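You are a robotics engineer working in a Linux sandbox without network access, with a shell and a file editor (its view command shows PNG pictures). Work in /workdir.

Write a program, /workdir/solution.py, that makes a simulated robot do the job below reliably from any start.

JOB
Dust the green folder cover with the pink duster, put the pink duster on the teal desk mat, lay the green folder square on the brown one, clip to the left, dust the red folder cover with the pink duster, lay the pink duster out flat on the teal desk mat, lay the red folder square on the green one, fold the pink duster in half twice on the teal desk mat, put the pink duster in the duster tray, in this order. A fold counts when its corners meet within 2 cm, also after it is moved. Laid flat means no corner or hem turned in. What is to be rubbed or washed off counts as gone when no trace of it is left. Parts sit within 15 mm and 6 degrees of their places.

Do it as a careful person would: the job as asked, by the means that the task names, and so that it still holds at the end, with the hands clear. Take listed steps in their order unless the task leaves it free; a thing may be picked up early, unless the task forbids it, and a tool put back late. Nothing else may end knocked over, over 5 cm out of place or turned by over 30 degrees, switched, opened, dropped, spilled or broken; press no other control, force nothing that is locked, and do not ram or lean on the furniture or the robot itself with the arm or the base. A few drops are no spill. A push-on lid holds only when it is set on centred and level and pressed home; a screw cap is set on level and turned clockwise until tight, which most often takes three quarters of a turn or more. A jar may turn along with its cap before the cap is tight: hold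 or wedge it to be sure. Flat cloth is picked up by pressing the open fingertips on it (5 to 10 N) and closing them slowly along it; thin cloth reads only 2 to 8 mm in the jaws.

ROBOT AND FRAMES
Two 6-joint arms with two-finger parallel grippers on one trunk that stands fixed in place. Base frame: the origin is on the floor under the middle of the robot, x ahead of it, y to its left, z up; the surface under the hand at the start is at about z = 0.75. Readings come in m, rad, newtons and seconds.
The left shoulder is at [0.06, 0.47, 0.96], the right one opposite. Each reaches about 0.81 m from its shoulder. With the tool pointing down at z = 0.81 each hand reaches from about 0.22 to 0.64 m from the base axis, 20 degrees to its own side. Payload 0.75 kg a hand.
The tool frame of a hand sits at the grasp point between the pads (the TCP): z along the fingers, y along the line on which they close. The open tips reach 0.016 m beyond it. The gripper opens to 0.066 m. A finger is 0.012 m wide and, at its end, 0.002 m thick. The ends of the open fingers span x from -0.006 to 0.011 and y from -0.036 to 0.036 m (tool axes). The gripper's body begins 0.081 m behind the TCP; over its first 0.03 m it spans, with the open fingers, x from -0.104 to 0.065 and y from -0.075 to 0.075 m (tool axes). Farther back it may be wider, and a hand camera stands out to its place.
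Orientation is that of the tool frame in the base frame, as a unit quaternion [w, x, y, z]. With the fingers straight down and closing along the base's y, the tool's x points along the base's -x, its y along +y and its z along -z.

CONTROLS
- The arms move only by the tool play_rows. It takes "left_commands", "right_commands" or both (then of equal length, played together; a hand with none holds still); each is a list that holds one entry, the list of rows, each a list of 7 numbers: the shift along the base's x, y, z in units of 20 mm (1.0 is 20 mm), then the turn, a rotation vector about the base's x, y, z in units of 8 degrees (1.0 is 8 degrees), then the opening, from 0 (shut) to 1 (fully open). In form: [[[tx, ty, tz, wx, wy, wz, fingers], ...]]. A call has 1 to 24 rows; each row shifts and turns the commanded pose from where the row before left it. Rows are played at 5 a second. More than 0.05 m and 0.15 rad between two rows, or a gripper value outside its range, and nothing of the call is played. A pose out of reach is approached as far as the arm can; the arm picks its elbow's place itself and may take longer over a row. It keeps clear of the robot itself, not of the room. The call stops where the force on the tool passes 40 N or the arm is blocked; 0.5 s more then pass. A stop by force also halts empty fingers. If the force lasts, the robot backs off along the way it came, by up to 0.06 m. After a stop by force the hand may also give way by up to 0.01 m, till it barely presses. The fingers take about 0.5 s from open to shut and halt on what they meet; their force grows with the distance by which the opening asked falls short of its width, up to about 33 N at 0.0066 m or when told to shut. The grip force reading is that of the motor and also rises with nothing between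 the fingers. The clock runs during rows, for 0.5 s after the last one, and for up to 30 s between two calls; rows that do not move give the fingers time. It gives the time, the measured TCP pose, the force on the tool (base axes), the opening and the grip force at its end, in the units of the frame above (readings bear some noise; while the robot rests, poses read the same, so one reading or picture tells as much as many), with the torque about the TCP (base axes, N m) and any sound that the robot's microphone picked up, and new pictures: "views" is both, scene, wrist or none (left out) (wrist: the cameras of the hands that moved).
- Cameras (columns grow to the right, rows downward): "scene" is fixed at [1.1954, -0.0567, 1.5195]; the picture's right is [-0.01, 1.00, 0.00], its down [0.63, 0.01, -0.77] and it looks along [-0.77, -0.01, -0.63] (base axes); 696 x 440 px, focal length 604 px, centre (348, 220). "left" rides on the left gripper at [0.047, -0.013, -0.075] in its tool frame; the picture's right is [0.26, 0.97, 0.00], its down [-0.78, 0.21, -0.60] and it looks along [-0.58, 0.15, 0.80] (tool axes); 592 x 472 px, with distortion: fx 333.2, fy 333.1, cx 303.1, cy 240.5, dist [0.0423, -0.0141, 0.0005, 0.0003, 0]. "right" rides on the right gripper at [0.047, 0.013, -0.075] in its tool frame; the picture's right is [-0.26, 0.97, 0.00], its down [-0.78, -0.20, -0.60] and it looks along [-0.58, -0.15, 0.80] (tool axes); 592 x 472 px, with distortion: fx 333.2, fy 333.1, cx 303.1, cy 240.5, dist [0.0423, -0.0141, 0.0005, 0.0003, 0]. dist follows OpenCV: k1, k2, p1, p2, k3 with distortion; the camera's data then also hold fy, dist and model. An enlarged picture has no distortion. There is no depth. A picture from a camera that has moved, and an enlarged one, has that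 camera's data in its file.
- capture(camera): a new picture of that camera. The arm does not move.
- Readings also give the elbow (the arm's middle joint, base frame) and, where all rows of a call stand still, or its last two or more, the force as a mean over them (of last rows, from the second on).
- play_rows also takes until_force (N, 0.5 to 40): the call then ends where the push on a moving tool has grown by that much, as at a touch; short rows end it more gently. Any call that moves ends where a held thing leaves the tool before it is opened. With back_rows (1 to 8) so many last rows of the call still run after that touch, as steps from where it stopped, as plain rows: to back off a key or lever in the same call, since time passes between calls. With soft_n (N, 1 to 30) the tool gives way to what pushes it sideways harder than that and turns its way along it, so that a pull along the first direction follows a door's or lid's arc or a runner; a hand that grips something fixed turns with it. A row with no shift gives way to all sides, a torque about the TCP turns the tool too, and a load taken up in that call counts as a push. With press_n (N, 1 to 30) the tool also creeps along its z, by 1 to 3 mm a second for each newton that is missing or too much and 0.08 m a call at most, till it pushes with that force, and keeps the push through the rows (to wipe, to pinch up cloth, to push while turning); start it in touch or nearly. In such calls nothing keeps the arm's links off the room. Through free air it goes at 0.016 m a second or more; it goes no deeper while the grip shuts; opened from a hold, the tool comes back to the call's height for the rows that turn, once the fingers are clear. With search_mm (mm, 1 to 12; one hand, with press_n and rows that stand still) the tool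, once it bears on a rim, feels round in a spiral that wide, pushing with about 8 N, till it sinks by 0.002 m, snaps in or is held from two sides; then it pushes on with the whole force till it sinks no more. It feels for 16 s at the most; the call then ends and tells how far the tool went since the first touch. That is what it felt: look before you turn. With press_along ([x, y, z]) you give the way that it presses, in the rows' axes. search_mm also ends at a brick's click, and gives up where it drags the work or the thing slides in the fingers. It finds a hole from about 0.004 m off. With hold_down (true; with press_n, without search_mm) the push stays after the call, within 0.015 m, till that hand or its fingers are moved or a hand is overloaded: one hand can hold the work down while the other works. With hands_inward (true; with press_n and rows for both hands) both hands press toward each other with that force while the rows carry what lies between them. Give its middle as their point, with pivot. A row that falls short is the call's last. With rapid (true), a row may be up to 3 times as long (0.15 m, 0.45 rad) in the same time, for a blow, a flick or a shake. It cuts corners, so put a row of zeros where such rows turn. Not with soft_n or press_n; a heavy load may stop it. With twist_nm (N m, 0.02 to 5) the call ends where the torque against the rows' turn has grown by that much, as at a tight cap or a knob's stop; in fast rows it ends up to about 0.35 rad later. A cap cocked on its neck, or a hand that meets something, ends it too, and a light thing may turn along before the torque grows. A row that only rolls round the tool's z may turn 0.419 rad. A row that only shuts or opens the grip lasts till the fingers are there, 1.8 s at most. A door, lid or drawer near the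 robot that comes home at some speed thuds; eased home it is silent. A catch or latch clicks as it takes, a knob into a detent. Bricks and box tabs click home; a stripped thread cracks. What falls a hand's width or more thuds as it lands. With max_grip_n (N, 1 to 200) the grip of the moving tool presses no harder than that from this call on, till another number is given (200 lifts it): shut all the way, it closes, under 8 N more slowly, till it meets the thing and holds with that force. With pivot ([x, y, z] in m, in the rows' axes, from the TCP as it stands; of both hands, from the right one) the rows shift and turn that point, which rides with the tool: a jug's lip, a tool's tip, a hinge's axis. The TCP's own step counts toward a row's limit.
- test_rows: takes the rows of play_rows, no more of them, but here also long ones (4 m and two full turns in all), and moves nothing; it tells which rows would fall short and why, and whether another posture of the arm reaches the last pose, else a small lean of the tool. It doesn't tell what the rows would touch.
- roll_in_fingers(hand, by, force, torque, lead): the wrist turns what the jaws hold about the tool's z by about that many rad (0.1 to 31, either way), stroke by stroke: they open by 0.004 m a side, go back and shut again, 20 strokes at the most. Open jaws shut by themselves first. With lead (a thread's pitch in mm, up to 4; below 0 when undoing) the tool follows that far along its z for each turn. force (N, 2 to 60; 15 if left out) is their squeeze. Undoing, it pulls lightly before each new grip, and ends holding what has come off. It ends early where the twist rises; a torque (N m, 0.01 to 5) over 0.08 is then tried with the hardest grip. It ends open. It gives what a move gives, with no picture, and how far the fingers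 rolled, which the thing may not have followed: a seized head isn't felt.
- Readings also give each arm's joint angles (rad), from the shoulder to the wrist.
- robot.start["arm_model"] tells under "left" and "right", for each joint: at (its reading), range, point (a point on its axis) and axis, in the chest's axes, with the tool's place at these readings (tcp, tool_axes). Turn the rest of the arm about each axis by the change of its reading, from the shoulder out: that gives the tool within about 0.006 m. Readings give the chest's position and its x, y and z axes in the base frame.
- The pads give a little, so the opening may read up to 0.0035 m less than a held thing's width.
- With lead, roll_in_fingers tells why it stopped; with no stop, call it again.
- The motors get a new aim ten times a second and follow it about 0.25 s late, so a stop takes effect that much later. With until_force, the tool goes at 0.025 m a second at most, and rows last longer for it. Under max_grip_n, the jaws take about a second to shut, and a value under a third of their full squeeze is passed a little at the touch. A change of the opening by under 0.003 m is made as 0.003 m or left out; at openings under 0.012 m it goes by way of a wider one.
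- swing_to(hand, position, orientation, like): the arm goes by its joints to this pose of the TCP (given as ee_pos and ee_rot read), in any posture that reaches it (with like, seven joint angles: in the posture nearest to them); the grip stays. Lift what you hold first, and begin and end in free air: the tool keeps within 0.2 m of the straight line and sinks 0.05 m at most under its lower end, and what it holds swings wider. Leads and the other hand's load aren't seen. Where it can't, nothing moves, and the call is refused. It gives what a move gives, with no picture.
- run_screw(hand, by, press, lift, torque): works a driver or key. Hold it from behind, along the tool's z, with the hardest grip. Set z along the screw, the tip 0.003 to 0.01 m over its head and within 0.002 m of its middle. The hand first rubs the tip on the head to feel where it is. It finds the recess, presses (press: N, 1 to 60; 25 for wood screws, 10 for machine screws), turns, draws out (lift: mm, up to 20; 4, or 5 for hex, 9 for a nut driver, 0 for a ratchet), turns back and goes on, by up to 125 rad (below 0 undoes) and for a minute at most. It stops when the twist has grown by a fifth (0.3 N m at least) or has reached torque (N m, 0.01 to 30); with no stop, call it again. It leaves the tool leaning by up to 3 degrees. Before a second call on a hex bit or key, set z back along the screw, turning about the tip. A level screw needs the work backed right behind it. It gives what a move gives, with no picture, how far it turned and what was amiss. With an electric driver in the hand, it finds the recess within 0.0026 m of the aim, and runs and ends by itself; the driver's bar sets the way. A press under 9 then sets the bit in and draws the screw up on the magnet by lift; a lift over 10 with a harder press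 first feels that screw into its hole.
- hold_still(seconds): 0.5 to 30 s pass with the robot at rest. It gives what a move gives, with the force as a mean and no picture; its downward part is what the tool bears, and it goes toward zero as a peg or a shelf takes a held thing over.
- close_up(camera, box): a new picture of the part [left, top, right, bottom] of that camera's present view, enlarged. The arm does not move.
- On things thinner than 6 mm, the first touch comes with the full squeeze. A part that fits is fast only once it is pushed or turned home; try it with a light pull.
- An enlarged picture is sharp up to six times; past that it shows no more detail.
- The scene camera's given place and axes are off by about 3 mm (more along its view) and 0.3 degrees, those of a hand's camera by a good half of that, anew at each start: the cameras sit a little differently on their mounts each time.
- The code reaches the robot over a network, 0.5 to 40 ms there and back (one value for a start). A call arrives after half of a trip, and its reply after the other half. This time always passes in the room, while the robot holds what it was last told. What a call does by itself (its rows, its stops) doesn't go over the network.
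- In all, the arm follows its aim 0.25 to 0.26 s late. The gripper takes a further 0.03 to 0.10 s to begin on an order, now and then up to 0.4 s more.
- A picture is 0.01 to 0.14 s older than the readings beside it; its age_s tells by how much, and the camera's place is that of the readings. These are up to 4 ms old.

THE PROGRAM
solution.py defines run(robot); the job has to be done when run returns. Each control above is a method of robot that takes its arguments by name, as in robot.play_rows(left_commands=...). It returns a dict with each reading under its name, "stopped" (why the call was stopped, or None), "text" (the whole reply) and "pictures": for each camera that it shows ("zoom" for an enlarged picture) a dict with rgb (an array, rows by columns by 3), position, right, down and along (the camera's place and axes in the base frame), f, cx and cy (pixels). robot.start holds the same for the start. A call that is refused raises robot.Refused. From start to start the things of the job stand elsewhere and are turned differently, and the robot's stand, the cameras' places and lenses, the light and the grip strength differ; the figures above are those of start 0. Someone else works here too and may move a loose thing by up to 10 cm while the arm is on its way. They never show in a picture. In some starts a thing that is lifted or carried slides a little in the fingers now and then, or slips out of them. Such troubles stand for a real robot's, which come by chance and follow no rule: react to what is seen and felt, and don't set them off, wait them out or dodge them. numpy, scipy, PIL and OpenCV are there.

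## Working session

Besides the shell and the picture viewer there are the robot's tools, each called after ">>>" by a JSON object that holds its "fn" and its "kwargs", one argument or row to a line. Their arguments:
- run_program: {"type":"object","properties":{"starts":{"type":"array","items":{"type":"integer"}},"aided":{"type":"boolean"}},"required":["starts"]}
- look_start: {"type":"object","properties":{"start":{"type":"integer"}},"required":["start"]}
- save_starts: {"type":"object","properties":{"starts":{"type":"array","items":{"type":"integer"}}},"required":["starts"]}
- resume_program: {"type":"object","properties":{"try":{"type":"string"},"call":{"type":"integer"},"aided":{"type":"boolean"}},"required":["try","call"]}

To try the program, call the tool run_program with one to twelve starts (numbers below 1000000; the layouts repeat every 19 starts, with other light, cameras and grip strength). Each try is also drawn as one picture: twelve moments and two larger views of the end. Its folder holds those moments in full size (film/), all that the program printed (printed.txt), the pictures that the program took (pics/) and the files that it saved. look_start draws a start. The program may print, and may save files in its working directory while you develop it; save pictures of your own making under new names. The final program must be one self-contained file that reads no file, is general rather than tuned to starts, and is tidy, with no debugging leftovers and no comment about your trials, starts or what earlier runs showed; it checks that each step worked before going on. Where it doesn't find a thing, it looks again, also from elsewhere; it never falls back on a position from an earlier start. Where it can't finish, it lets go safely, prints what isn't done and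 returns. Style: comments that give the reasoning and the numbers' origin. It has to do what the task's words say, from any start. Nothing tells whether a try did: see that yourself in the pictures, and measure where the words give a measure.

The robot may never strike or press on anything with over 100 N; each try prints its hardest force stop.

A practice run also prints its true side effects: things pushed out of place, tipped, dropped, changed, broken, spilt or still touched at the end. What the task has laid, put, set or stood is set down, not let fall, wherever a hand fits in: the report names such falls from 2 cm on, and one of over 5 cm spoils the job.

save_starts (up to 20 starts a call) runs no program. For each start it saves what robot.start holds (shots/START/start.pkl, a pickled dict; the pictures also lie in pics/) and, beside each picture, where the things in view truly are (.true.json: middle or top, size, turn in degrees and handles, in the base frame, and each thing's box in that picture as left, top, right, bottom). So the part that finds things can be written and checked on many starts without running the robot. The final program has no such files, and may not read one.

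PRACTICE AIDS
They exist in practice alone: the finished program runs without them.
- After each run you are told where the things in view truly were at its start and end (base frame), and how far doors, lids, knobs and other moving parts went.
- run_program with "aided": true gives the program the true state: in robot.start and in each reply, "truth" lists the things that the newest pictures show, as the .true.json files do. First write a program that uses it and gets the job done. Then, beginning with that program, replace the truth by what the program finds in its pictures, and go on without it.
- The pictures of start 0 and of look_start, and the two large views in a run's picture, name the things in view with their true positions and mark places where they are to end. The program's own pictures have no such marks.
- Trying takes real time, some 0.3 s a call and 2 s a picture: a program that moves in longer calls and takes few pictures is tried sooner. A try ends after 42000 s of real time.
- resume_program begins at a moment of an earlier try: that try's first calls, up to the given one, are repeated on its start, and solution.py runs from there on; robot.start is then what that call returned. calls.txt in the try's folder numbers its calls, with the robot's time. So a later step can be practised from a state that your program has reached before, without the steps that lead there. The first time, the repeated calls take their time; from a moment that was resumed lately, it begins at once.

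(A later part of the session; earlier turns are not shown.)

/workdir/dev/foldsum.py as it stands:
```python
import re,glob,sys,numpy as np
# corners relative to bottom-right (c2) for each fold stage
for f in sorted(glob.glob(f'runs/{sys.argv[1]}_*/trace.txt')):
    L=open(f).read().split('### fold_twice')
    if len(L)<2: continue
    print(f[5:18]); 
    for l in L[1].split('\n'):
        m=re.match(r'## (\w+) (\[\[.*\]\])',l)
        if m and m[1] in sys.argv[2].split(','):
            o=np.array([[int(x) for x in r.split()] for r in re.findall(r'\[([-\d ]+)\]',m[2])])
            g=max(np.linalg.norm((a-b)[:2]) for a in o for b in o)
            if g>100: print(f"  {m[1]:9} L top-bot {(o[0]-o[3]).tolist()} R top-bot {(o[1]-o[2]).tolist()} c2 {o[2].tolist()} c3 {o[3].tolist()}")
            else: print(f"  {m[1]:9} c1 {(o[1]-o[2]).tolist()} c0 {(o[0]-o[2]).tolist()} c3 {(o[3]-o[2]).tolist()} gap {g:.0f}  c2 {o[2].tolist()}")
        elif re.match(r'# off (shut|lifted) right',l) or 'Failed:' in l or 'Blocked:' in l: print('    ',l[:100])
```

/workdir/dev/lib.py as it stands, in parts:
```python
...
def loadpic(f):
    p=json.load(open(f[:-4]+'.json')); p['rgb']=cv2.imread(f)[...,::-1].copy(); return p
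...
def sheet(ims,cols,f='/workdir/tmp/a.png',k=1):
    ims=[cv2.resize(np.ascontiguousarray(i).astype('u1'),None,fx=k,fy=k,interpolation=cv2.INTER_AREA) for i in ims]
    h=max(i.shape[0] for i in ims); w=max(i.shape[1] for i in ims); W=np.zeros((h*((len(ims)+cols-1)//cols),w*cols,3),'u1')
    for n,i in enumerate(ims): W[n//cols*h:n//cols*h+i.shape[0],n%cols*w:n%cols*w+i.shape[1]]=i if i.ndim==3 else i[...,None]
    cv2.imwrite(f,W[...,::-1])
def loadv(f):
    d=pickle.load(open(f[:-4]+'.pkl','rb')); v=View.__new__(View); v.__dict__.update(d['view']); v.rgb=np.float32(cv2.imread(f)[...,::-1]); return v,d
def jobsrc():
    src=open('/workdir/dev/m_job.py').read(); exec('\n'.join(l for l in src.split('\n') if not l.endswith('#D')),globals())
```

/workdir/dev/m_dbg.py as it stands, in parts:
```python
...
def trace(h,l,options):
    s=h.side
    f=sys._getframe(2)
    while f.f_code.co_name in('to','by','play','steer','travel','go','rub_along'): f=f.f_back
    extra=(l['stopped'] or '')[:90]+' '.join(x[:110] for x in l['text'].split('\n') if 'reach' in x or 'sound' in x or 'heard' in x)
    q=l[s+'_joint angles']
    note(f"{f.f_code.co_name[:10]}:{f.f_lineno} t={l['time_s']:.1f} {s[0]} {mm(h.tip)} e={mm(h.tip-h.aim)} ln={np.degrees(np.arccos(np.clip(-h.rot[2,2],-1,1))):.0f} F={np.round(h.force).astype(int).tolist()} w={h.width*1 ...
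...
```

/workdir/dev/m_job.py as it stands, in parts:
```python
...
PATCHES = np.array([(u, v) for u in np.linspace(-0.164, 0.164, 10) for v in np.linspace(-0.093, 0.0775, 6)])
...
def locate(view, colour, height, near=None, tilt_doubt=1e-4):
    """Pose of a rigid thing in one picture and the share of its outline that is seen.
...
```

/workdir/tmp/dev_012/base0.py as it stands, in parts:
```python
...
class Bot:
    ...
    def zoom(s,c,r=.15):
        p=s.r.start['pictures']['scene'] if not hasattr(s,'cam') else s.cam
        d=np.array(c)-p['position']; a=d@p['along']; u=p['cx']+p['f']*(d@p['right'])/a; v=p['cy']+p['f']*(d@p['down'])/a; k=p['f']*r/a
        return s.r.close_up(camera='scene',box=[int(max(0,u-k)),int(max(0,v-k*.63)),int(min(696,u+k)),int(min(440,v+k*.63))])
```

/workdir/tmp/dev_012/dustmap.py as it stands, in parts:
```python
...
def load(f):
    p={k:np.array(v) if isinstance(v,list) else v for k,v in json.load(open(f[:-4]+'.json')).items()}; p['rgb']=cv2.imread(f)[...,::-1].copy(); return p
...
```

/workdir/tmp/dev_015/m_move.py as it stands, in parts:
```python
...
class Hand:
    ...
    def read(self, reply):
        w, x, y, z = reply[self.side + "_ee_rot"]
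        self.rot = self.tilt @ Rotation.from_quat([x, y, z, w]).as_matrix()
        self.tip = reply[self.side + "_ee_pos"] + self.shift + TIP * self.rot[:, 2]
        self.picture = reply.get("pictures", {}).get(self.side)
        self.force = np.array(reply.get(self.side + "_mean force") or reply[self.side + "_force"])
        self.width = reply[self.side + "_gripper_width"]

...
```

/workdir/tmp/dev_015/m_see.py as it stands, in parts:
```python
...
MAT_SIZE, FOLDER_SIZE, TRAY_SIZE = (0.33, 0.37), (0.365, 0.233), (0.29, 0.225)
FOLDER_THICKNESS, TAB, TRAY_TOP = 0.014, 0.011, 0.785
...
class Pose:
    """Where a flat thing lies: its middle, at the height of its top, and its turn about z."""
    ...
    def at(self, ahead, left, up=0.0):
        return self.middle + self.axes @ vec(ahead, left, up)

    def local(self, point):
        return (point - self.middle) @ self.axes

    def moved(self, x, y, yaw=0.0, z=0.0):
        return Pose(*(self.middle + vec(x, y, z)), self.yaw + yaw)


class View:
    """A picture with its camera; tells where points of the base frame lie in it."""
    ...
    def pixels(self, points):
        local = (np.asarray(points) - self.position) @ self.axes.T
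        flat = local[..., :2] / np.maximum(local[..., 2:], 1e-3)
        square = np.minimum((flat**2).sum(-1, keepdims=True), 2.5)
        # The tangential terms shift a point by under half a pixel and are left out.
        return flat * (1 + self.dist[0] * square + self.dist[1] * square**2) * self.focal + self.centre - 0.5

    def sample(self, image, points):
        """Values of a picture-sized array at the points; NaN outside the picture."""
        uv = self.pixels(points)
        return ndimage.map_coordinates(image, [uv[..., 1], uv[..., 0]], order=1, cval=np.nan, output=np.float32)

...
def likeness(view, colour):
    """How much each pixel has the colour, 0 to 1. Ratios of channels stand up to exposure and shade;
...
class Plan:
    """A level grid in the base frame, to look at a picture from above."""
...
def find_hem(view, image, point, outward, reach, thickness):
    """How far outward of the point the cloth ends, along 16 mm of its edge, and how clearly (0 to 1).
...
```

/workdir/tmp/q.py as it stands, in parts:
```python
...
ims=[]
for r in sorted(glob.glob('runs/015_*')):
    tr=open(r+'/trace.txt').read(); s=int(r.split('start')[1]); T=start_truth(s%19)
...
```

```bash
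cd /workdir && cat > tmp/d1.py <<'EOF'
exec(open('/workdir/dev/lib.py').read()); jobsrc()
def grey(f,colour=None):
    v,d=loadv(f); c=d['truth']['cover']; cover=Pose(*c['middle'],c['yaw']); colour='green' if cover.middle[2]>.805 else 'red'
    spots = Plan(Pose(0, 0, 0, 0), -0.010, 0.0101, -0.010, 0.0101, 0.002).points.reshape(-1, 3)
    points = cover.middle + (np.c_[PATCHES, np.zeros(len(PATCHES))][:, None] + spots) @ cover.axes.T
    col = np.array([np.median(v.sample(v.rgb[..., ch], points), axis=1) for ch in range(3)])
    return colour,col.min(0)/col.max(0),np.median(v.sample(likeness(v,colour),points),axis=1)
for d in sorted(glob.glob('runs/016_*')):
    R=[grey(f) for f in sorted(glob.glob(d+'/v*cover*.png'))]
    for colour in('green','red'):
        g=np.array([r[1] for r in R if r[0]==colour]); l=np.array([r[2] for r in R if r[0]==colour])
        if len(g)<2: continue
        tot=g[0]-g[-1]; vis=(l[0]>.3)&(l[-1]>.3)
        print(d[-4:],colour,'n',len(g),'hid',(~vis).sum(),'tot med %.2f'%np.nanmedian(tot),'low',[(i//6,i%6,int(tot[i]*1000)) for i in np.flatnonzero(vis&(tot<.05)).tolist()][:7],
          'chg',[[(i//6,i%6,int((a-b)[i]*1000)) for i in np.flatnonzero(vis&(a-b>.015)).tolist()][:6] for a,b in zip(g[1:3],g[2:4])])
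EOF
python tmp/d1.py 2>&1 | sed 's/, /,/g' | cut -c1-330
```

```text
1900 green n 5 hid 0 tot med 0.16 low [] chg [[],[]]
1900 red n 4 hid 0 tot med 0.12 low [] chg [[],[]]
1901 green n 7 hid 0 tot med 0.16 low [(0,5,33)] chg [[(1,0,29),(1,1,20),(1,3,27),(1,4,77),(1,5,82),(2,0,20)],[(1,1,70),(1,2,34),(2,1,46),(2,2,52),(2,3,60),(3,2,42)]]
1901 red n 8 hid 0 tot med 0.11 low [(0,0,19),(0,1,21),(0,2,7),(0,3,4),(0,4,0),(0,5,2),(1,0,4)] chg [[(0,0,15),(2,0,15),(3,2,25),(3,3,28),(3,4,28),(3,5,16)],[(2,1,17),(3,1,16)]]
1902 green n 4 hid 0 tot med 0.15 low [] chg [[],[]]
1903 green n 8 hid 16 tot med 0.13 low [(0,0,45),(7,5,-266),(8,1,-529)] chg [[(6,3,58),(7,5,32),(8,1,99)],[]]
1904 green n 7 hid 0 tot med 0.13 low [(7,4,32),(8,4,2)] chg [[],[]]
1904 red n 8 hid 0 tot med 0.11 low [(7,3,31),(8,3,17)] chg [[],[(2,5,40),(3,5,46)]]
1905 green n 8 hid 0 tot med 0.14 low [(8,2,41)] chg [[(2,1,25)],[(0,0,16),(0,1,15)]]
1905 red n 4 hid 0 tot med 0.12 low [(8,2,47)] chg [[],[]]
1906 green n 8 hid 0 tot med 0.16 low [] chg [[(0,3,44),(0,4,144),(0,5,136),(1,4,43),(1,5,96),(2,5,52)],[(0,2,64),(0,3,80)]]
1909 green n 4 hid 0 tot med 0.16 low [] chg [[],[]]
1910 green n 5 hid 0 tot med 0.16 low [] chg [[],[]]
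1910 red n 4 hid 0 tot med 0.13 low [] chg [[],[]]
1911 green n 4 hid 0 tot med 0.16 low [] chg [[(0,2,77),(0,3,85)],[]]
1913 green n 4 hid 0 tot med 0.16 low [] chg [[],[]]
1915 green n 7 hid 0 tot med 0.15 low [] chg [[],[]]
1915 red n 4 hid 0 tot med 0.12 low [] chg [[(0,3,30),(0,4,67),(0,5,58)],[]]
```

```bash
cd /workdir && for d in runs/016_*; do echo -n "${d##*start} "; grep -E "^# under|^## (lowered|square)" $d/trace.txt | sed -E 's/grey .*//; s/## //' | cut -c1-110 | tr '\n' '|' | cut -c1-900; echo; done | sed -n '1p;5,8p;12p'; grep -h "^# under" runs/016_*/trace.txt | tr '\n' '|'; ls runs/016_start1900/pics | wc -l;  ls runs/016_start1900/pics | tail -3
```

```text
1900 lowered green[477 -475 785]1/0 brown[480 -425 771]1/0 |# under [1 -3 0] -0.0 0.37|square green[477 -475 785]1/0|square green[477 -435 785]2/0|square green[477 -431 785]1/0|square green[476 -430 785]1/0|lowered green[476 -429 785]1/0 red f[473 -481 799]1/0 brown[480 -425 771]1/0 |# under [0 -3 0] -0.1 0.39|square green[476 -429 785]1/0 red f[473 -484 799]1/0|square green[476 -429 785]1/0 red f[470 -439 799]3/0|square green[477 -429 785]1/0 red f[471 -436 799]2/0|square green[477 -429 785]1/0 red f[470 -430 799]1/0|square green[477 -429 785]1/0 red f[470 -429 799]1/0|
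1902 lowered green[472 -468 785]3/0 brown[480 -425 771]1/0 |# under [0 0 0] -0.2 0.51|square green[472 -468 785]3/0 brown[480 -425 771]1/0|square green[473 -429 785]1/0 brown[480 -425 771]1/0|square green[474 -429 785]1/0 brown[480 -425 771]1/0|square green[476 -428 785]1/0 brown[480 -425 771]1/0|lowered green[476 -428 785]1/0 red f[409 -463 799]30/0 brown[480 -425 771]1/0 |# under [1 0 0] -0.1 0.56|square green[476 -428 785]1/0 red f[409 -462 799]30/0|

1903 
1904 lowered green[425 -581 785]4/0 brown[430 -525 771]1/0 |# under [0 1 0] 0.0 0.45|square green[425 -581 785]4/0|square green[428 -525 785]1/0|lowered green[428 -525 785]1/0 red f[421 -580 799]3/0 brown[430 -525 771]1/0 |# under [0 6 0] 0.0 0.51|square green[428 -525 785]1/0 red f[421 -580 799]3/0|square green[428 -524 785]1/0 red f[423 -524 799]0/0|square green[428 -524 785]1/0 red f[423 -524 799]0/0|square green[429 -524 785]1/0 red f[423 -525 799]1/0|
1906 lowered green[427 -574 785]3/0 brown[430 -525 771]1/0 |# under [0 -2 0] -0.1 0.42|square green[427 -574 785]3/0|square green[428 -535 785]1/0|square green[428 -526 785]1/0|lowered green[428 -526 785]1/0 red f[428 -573 799]2/0 brown[430 -525 771]1/0 |# under [0 -2 0] -0.1 0.38|square green[428 -526 785]1/0 red f[428 -573 799]2/0|square green[429 -510 785]0/0 red f[431 -532 799]0/0|square green[429 -510 785]0/0 red f[430 -528 799]0/0|
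# under [1 -3 0] -0.0 0.37|# under [0 -3 0] -0.1 0.39|# under [0 -3 0] -0.0 0.43|# under [0 0 0] -0.2 0.51|# under [1 0 0] -0.1 0.56|# under [0 1 0] 0.0 0.45|# under [0 6 0] 0.0 0.51|# under [1 1 0] 0.6 0.34|# under [0 4 0] -0.3 0.47|# under [0 -2 0] -0.1 0.42|# under [0 -2 0] -0.1 0.38|# under [-1 -3 0] -0.0 0.36|# under [0 -3 0] -0.1 0.38|# under [0 -2 0] -0.1 0.48|# under [0 -2 0] -0.1 0.38|# under [0 -2 0] -0.1 0.39|312
492_zoom.png
495_zoom.json
495_zoom.png
```

```bash
cd /workdir && cat > tmp/c1.py <<'EOF'
exec(open('/workdir/dev/lib.py').read()); jobsrc()
import re
ims=[]
for d in sorted(glob.glob('runs/016_*')):
    T=open(d+'/trace.txt').read().split('\n'); calls=[l.split() for l in open(d+'/calls.txt')]
    under=None
    for i,l in enumerate(T):
        m=re.match(r'## find \w+ (brown|green) \[(\d+) (-\d+) (\d+)\] (\S+)',l)
        if m and int(m[3])<-300: last=(m[1],Pose(int(m[2])/1e3,int(m[3])/1e3,int(m[4])/1e3,np.radians(float(m[5]))))
        if l.startswith('put:1247'):
            t=float(re.search(r't=(\S+)',l)[1]); n=[c[0] for c in calls if len(c)>3 and float(c[1])>=t-.05 and c[3]=='close_up'][0]
            for k in (int(n),int(n)-1,int(n)+1):
                f=f'{d}/pics/{k:03d}_zoom.png'
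                if glob.glob(f): break
            v=View(loadpic(f)); col,p=last
            out=[]
            for dx,dy in((0,0),(.03,0),(0,.03),(0,-.05),(-.06,.06)):
                q,s=locate(v,col,p.middle[2],p.moved(dx,dy)); out.append((np.round((q.middle-p.middle)[:2]*1000).astype(int).tolist(),round(float(s),2)))
            print(d[-4:],col,out); ims.append(v.rgb)
sheet(ims[:12],4,k=.45)
EOF
python tmp/c1.py | sed 's/, /,/g'
```

```text
1900 brown [([0,0],0.85),([0,0],0.85),([0,0],0.85),([0,0],0.85),([-107,96],0.01)]Traceback (most recent call last):
  File "/workdir/tmp/c1.py", line 15, in <module>
    v=View(loadpic(f)); col,p=last
           ~~~~~~~^^^
  File "<string>", line 5, in loadpic
FileNotFoundError: [Errno 2] No such file or directory: 'runs/016_start1900/pics/313_zoom.json'
```

View /workdir/tmp/a.png

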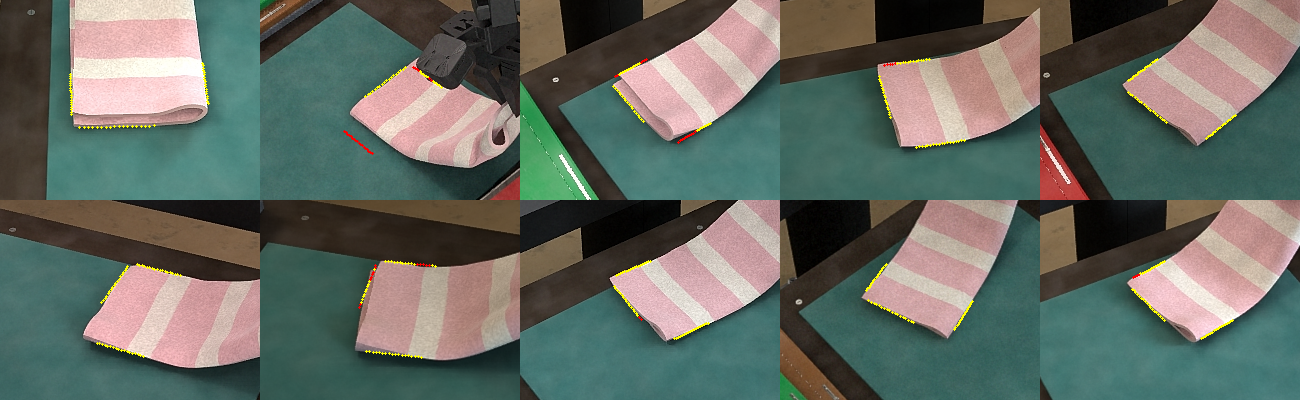

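```bash
cd /workdir && sed -i 's/            v=View(loadpic(f)); col,p=last/            if not glob.glob(f): continue\n            v=View(loadpic(f)); col,p=last/' tmp/c1.py && python tmp/c1.py | sed 's/, /,/g'
```

```text
1900 brown [([0,0],0.85),([0,0],0.85),([0,0],0.85),([0,0],0.85),([-107,96],0.01)]
1902 brown [([0,-1],0.61),([0,-1],0.61),([0,-1],0.61),([0,-1],0.61),([-107,0],0.23)]
1902 green [([0,0],0.0),([30,0],0.0),([0,30],0.0),([0,-50],0.0),([-60,60],0.0)]
1902 green [([0,0],0.0),([30,0],0.0),([0,30],0.0),([0,-50],0.0),([-60,60],0.0)]
1904 green [([0,0],0.0),([30,0],0.0),([0,30],0.0),([0,-50],0.0),([-60,60],0.0)]
1904 green [([0,0],0.0),([30,0],0.0),([0,30],0.0),([0,-50],0.0),([-60,60],0.0)]
1905 brown [([0,0],0.0),([30,0],0.0),([0,30],0.0),([0,-50],0.0),([-60,60],0.0)]
1906 green [([0,-2],0.51),([58,-2],0.26),([0,-2],0.51),([0,-2],0.51),([-63,56],0.0)]
1906 green [([0,-2],0.51),([58,-2],0.26),([0,-2],0.51),([0,-2],0.51),([-63,56],0.0)]
1909 brown [([0,0],0.57),([0,0],0.57),([0,0],0.57),([0,0],0.56),([-50,59],0.0)]
1910 brown [([0,-4],0.5),([19,-4],0.39),([-1,30],0.21),([-5,-15],0.21),([-1,35],0.2)]
1910 green [([0,0],0.0),([30,0],0.0),([0,30],0.0),([0,-50],0.0),([-60,60],0.0)]
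1911 brown [([0,0],0.66),([0,0],0.66),([0,0],0.66),([0,-15],0.27),([-50,53],0.0)]
1913 brown [([0,0],0.79),([0,0],0.79),([0,0],0.79),([0,0],0.79),([-59,66],0.0)]
```

View /workdir/tmp/a.png

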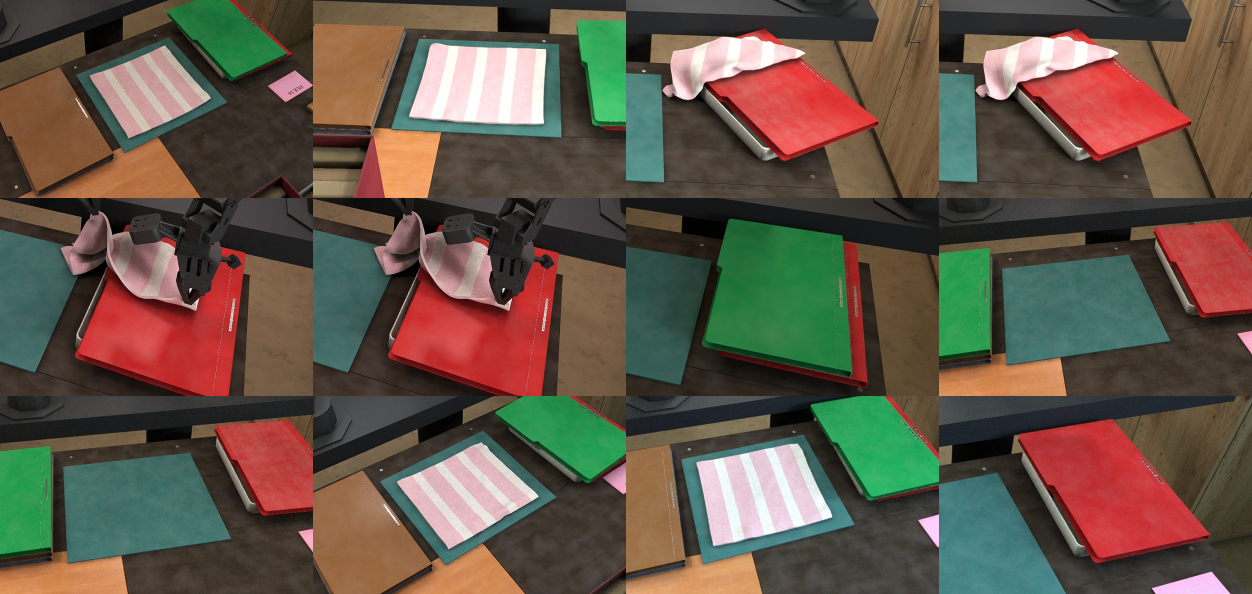

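```bash
cd /workdir && python dev/foldsum.py 016 fold1,lifted,released,fold2,end | sed 's/, /,/g' | cut -c1-120; python dev/foldsum.py 015 fold1,fold2,end | sed 's/, /,/g' | grep -v off | cut -c1-120
```

```text
016_start1900
     # off shut right [5 0 4] w 2.3
     # off lifted right [7 -2 41] w 2.3
  fold1     L top-bot [-3,-19,6] R top-bot [4,-14,3] c2 [420,-277,762] c3 [335,5,759]
     # off shut right [5 -15 1] w 4.3
     # off lifted right [2 -33 21] w 4.3
  lifted    L top-bot [-5,-11,-3] R top-bot [4,-9,4] c2 [420,-278,762] c3 [343,-29,804]
  released  c1 [3,-10,4] c0 [21,-12,8] c3 [22,-3,17] gap 24  c2 [371,-171,760]
  fold2     c1 [3,-10,4] c0 [21,-12,8] c3 [22,-3,17] gap 24  c2 [371,-171,760]
  lifted    c1 [3,-9,4] c0 [21,-12,8] c3 [23,-6,17] gap 24  c2 [371,-172,759]
  end       c1 [4,-12,2] c0 [21,-21,7] c3 [23,-12,16] gap 30  c2 [340,201,760]
016_start1901
     <run_path>.Failed: the duster is not on the mat
016_start1902
     <run_path>.Failed: the duster is not on the mat
016_start1903
     # off shut right [1 1 5] w 2.9
     # off lifted right [6 10 51] w 2.6
     <run_path>.Failed: the duster's lower half does not lie flat
016_start1904
     # off shut right [3 2 2] w 2.3
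     # off lifted right [10 -1 45] w 2.3
  fold1     L top-bot [2,-7,4] R top-bot [-7,-9,1] c2 [301,-313,757] c3 [285,-20,763]
     # off shut right [-3 -15 -2] w 5.7
     # off lifted right [-4 -36 28] w 4.6
  lifted    L top-bot [-4,-5,-1] R top-bot [-7,-10,1] c2 [301,-313,757] c3 [289,-43,800]
  released  c1 [-6,-6,3] c0 [-5,4,14] c3 [-3,10,19] gap 16  c2 [285,-184,757]
  fold2     c1 [-6,-6,3] c0 [-5,4,14] c3 [-3,10,19] gap 16  c2 [285,-184,757]
  lifted    c1 [-5,-6,3] c0 [-7,3,13] c3 [-6,8,18] gap 14  c2 [285,-183,757]
  end       c1 [-3,-12,1] c0 [-5,-3,13] c3 [-1,1,18] gap 13  c2 [287,137,757]
016_start1905
     # off shut right [3 6 5] w 2.4
     # off lifted right [8 5 44] w 2.4
  fold1     L top-bot [-3,-13,6] R top-bot [-1,-11,4] c2 [364,-317,761] c3 [306,-27,761]
     # off shut right [-3 -26 -3] w 2.7
     # off lifted right [-1 -47 22] w 2.7
  lifted    L top-bot [-11,-25,29] R top-bot [-1,-11,4] c2 [364,-317,761] c3 [314,-55,762]
     # off shut right [-4 -22 -3] w 5.8
     # off lifted right [-1 -43 25] w 5.1
  lifted    L top-bot [-10,-3,15] R top-bot [-2,-12,4] c2 [365,-317,761] c3 [310,-109,783]
  released  c1 [-8,9,6] c0 [10,7,14] c3 [2,35,14] gap 35  c2 [335,-199,761]
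  fold2     c1 [-11,5,5] c0 [5,7,14] c3 [-5,28,14] gap 28  c2 [340,-188,761]
  lifted    c1 [-9,1,6] c0 [10,-1,14] c3 [0,18,16] gap 21  c2 [341,-193,759]
  end       c1 [-2,11,5] c0 [19,2,10] c3 [11,28,14] gap 30  c2 [314,137,762]
016_start1906
     <run_path>.Failed: the duster is not on the mat
016_start1909
     # off shut right [3 2 6] w 4.2
     # off lifted right [10 -3 49] w 3.2
  fold1     L top-bot [-5,-14,8] R top-bot [-4,-12,4] c2 [302,-318,762] c3 [292,-23,758]
     # off shut right [-2 -15 5] w 4.8
     # off lifted right [-4 -35 35] w 4.6
  lifted    L top-bot [-11,-9,-6] R top-bot [-4,-10,5] c2 [302,-319,762] c3 [300,-44,803]
  released  c1 [-3,-21,1] c0 [9,-10,10] c3 [17,-8,21] gap 24  c2 [284,-194,758]
  fold2     c1 [-3,-21,1] c0 [9,-10,10] c3 [17,-8,21] gap 24  c2 [284,-194,758]
     <run_path>.Failed: the tray was not found
016_start1910
     # off shut right [4 3 3] w 2.6
     # off lifted right [11 3 51] w 2.6
     <run_path>.Failed: the duster's lower half does not lie flat
016_start1911
     # off shut right [-1 1 1] w 9.0
     # off lifted right [7 -6 44] w 2.5
  fold1     L top-bot [1,-14,6] R top-bot [5,-14,3] c2 [409,-284,759] c3 [314,-6,758]
     # off shut right [4 -20 1] w 5.0
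     # off lifted right [5 -41 27] w 4.5
  lifted    L top-bot [-5,-6,-6] R top-bot [5,-12,4] c2 [409,-284,759] c3 [331,-37,809]
  released  c1 [5,-11,3] c0 [17,-4,12] c3 [20,5,19] gap 22  c2 [357,-183,758]
  fold2     c1 [5,-11,3] c0 [17,-4,12] c3 [20,5,19] gap 22  c2 [357,-183,758]
     <run_path>.Failed: the tray was not found
016_start1913
     <run_path>.Failed: the duster is not on the mat
016_start1915
     # off shut right [4 0 1] w 2.2
     # off lifted right [5 1 42] w 2.2
  fold1     L top-bot [-1,-4,6] R top-bot [-3,-10,2] c2 [399,-326,760] c3 [324,-45,761]
     # off shut right [-3 -25 0] w 4.8
     # off lifted right [-3 -40 34] w 4.8
  lifted    L top-bot [-14,-33,6] R top-bot [-4,-8,3] c2 [399,-326,761] c3 [336,-64,803]
  released  c1 [-3,-7,4] c0 [6,-6,14] c3 [10,2,22] gap 16  c2 [351,-154,757]
  fold2     c1 [-7,-1,5] c0 [1,1,14] c3 [7,8,21] gap 17  c2 [350,-151,758]
  lifted    c1 [-2,-6,3] c0 [6,-5,13] c3 [9,8,21] gap 18  c2 [350,-152,757]
  end       c1 [1,-5,3] c0 [11,-7,12] c3 [19,2,19] gap 19  c2 [347,177,758]
```

```bash
cd /workdir && cat > tmp/c2.py <<'EOF'
exec(open('/workdir/dev/lib.py').read()); jobsrc()
import re
ims=[]
for d in sorted(glob.glob('runs/016_*')+glob.glob('runs/015_*')):
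    T=open(d+'/trace.txt').read().split('\n'); last=None
    for l in T:
        m=re.match(r'## find \w+ (green) \[(\d+) (-\d+) (\d+)\] (\S+)',l)
        if m and int(m[3])<-300: last=Pose(int(m[2])/1e3,int(m[3])/1e3,int(m[4])/1e3,np.radians(float(m[5])))
    if last is None: continue
    tr=[re.search(r'green\[\d+ (-\d+).*red f\[\d+ (-\d+)',l) for l in T if l.startswith('## square')]
    out=[]
    for f in sorted(glob.glob(d+'/pics/*zoom.png')):
        p=json.load(open(f[:-4]+'.json')); p['rgb']=np.zeros((440,696,3)); v=View(p)
        v=View(loadpic(f)); uv=v.pixels(last.middle); h,w=v.rgb.shape[:2]
        if not(.3*w<uv[0]<.7*w and .3*h<uv[1]<.7*h) or not v.sample(likeness(v,'red'),last.at(0,-.03)[None])[0]>.5: continue
        im=likeness(v,'green'); r=[find_hem(v,im,last.at(u,FOLDER_SIZE[1]/2),last.left,.04,FOLDER_THICKNESS) for u in(-.12,0,.12)]
        o=[a for a,c in r if c>.35]; q,s=locate(v,'green',last.middle[2],last)
        out.append((round(float(np.median(o))*1000) if len(o)>1 else None, round(float(q.local(last.middle)[1])*-1000),round(float(s),1))); keepim=v.rgb
    if out: ims.append(keepim)
    print(d[-4:],'true dy',[int(t[1])-int(tr[[bool(x) for x in tr].index(True)][1]) for t in tr if t],'hem/loc/share',out)
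sheet(ims[:8],4,k=.45)
EOF
python tmp/c2.py | sed 's/, /,/g' | cut -c1-260
```

```text
1017 true dy [0,1,1,1,1] hem/loc/share []
1143 true dy [] hem/loc/share []
1145 true dy [] hem/loc/share []
1153 true dy [] hem/loc/share []
1155 true dy [] hem/loc/share []
1900 true dy [0,0,0,0,0] hem/loc/share [(-2,1,0.4),(-2,-3,0.4),(-2,-3,0.4),(-2,-3,0.4),(-2,-3,0.4),(-1,-3,0.2),(-1,-3,0.2),(None,-3,0.1),(None,-2,0.0),(None,4,0.0),(None,5,0.0),(None,-2,0.0),(None,4,0.0)]
1901 true dy [] hem/loc/share []
1902 true dy [0] hem/loc/share [(-5,0,0.6),(-5,0,0.6),(-5,0,0.6),(-5,0,0.6),(-5,0,0.6)]
1904 true dy [0,1,1,1] hem/loc/share [(-5,4,0.6),(-5,6,0.5),(-5,6,0.5),(-5,6,0.5),(-5,6,0.5),(-4,7,0.4),(-4,7,0.3),(-4,7,0.4),(-4,7,0.3),(-4,7,0.3),(-4,7,0.3)]
1905 true dy [0,0,0] hem/loc/share [(-6,2,0.6),(-6,4,0.5),(-6,4,0.5),(-6,4,0.5),(-6,4,0.5),(-6,-4,0.0),(None,-5,0.0),(-6,-5,0.0),(-6,2,0.0)]
1906 true dy [0,16,16] hem/loc/share [(-3,0,0.6),(-3,-2,0.4),(-4,-2,0.4),(-3,-2,0.4),(-3,-2,0.4),(14,14,0.3),(14,14,0.3),(14,14,0.3),(14,14,0.3)]
1910 true dy [0,22,22] hem/loc/share [(-3,0,0.5),(-3,-3,0.4),(-3,-3,0.4),(-3,-3,0.4),(-3,-3,0.4),(21,19,0.3),(21,19,0.3),(21,19,0.3),(21,19,0.3)]
1913 true dy [] hem/loc/share []
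1915 true dy [0,0,0] hem/loc/share [(-1,0,0.5),(-1,-2,0.4),(0,-2,0.4),(0,-2,0.4),(0,-2,0.4),(0,-1,0.3),(0,-1,0.3),(0,-1,0.3),(0,0,0.3)]
```

```bash
cd /workdir && sed -e "s/(green) /(brown) /; s/likeness(v,'red')/likeness(v,'green')/; s/im=likeness(v,'green')/im=likeness(v,'brown')/; s/locate(v,'green'/locate(v,'brown'/" tmp/c2.py | sed -e "s/^    print(d.*/    print(d[-4:],sorted(set(out),key=str))/" > tmp/c3.py; python tmp/c3.py | sed 's/, /,/g' | cut -c1-200
```

```text
1017 []
1140 []
1141 [(-32,-27,0.4)]
1142 [(None,-34,0.1)]
1143 [(4,9,0.4),(7,12,0.3),(7,9,0.3)]
1144 [(-10,-6,0.4)]
1145 [(22,34,0.3),(22,40,0.3),(22,45,0.6),(28,33,0.4),(28,34,0.3),(28,35,0.3),(28,40,0.3)]
1146 [(-13,-12,0.3)]
1149 [(-24,-16,0.3)]
1151 []
1153 [(-1,-1,0.4),(-1,0,0.3),(None,0,0.1),(None,2,0.2),(None,4,0.2),(None,8,0.0),(None,9,0.0)]
1155 [(1,3,0.4),(2,2,0.4),(2,4,0.6),(3,2,0.4),(3,3,0.4)]
1900 [(-2,-1,0.4),(-2,-2,0.1),(-2,-3,0.1),(-2,-3,0.3),(-2,-3,0.4),(-3,-3,0.4),(None,1,0.0),(None,10,0.0),(None,3,0.0),(None,5,0.0),(None,6,0.0)]
1901 [(-4,-3,0.4),(-4,-9,0.3),(None,-1,0.0),(None,-11,0.0),(None,-21,0.0),(None,-24,0.0),(None,-4,0.0),(None,3,0.2),(None,4,0.2)]
1902 [(-5,0,0.4),(-5,0,0.5),(-5,0,0.7)]
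1903 []
1904 [(-4,6,0.1),(-4,7,0.2),(-4,7,0.3),(-5,1,0.4),(-5,2,0.4),(-5,3,0.6),(-5,5,0.1)]
1905 [(-10,0,0.3),(-6,5,0.1),(-8,0,0.4),(None,-5,0.0),(None,-6,0.0)]
1906 [(-3,-2,0.3),(-4,-1,0.3),(-4,-2,0.3),(-4,-2,0.4),(None,1,0.0),(None,3,0.0),(None,6,0.0)]
1909 [(-2,-2,0.3),(-2,-3,0.3)]
1910 [(-5,-1,0.5),(-5,-4,0.4),(None,-1,0.0)]
1911 []
1913 [(-1,-1,0.4),(-1,-1,0.5),(0,-1,0.4),(None,-22,0.0),(None,-27,0.0),(None,1,0.0)]
1915 [(-1,-1,0.2),(-1,-2,0.3),(-2,-2,0.3),(-2,-2,0.4),(-2,0,0.4),(None,-64,0.0),(None,-83,0.0),(None,-94,0.0)]
```

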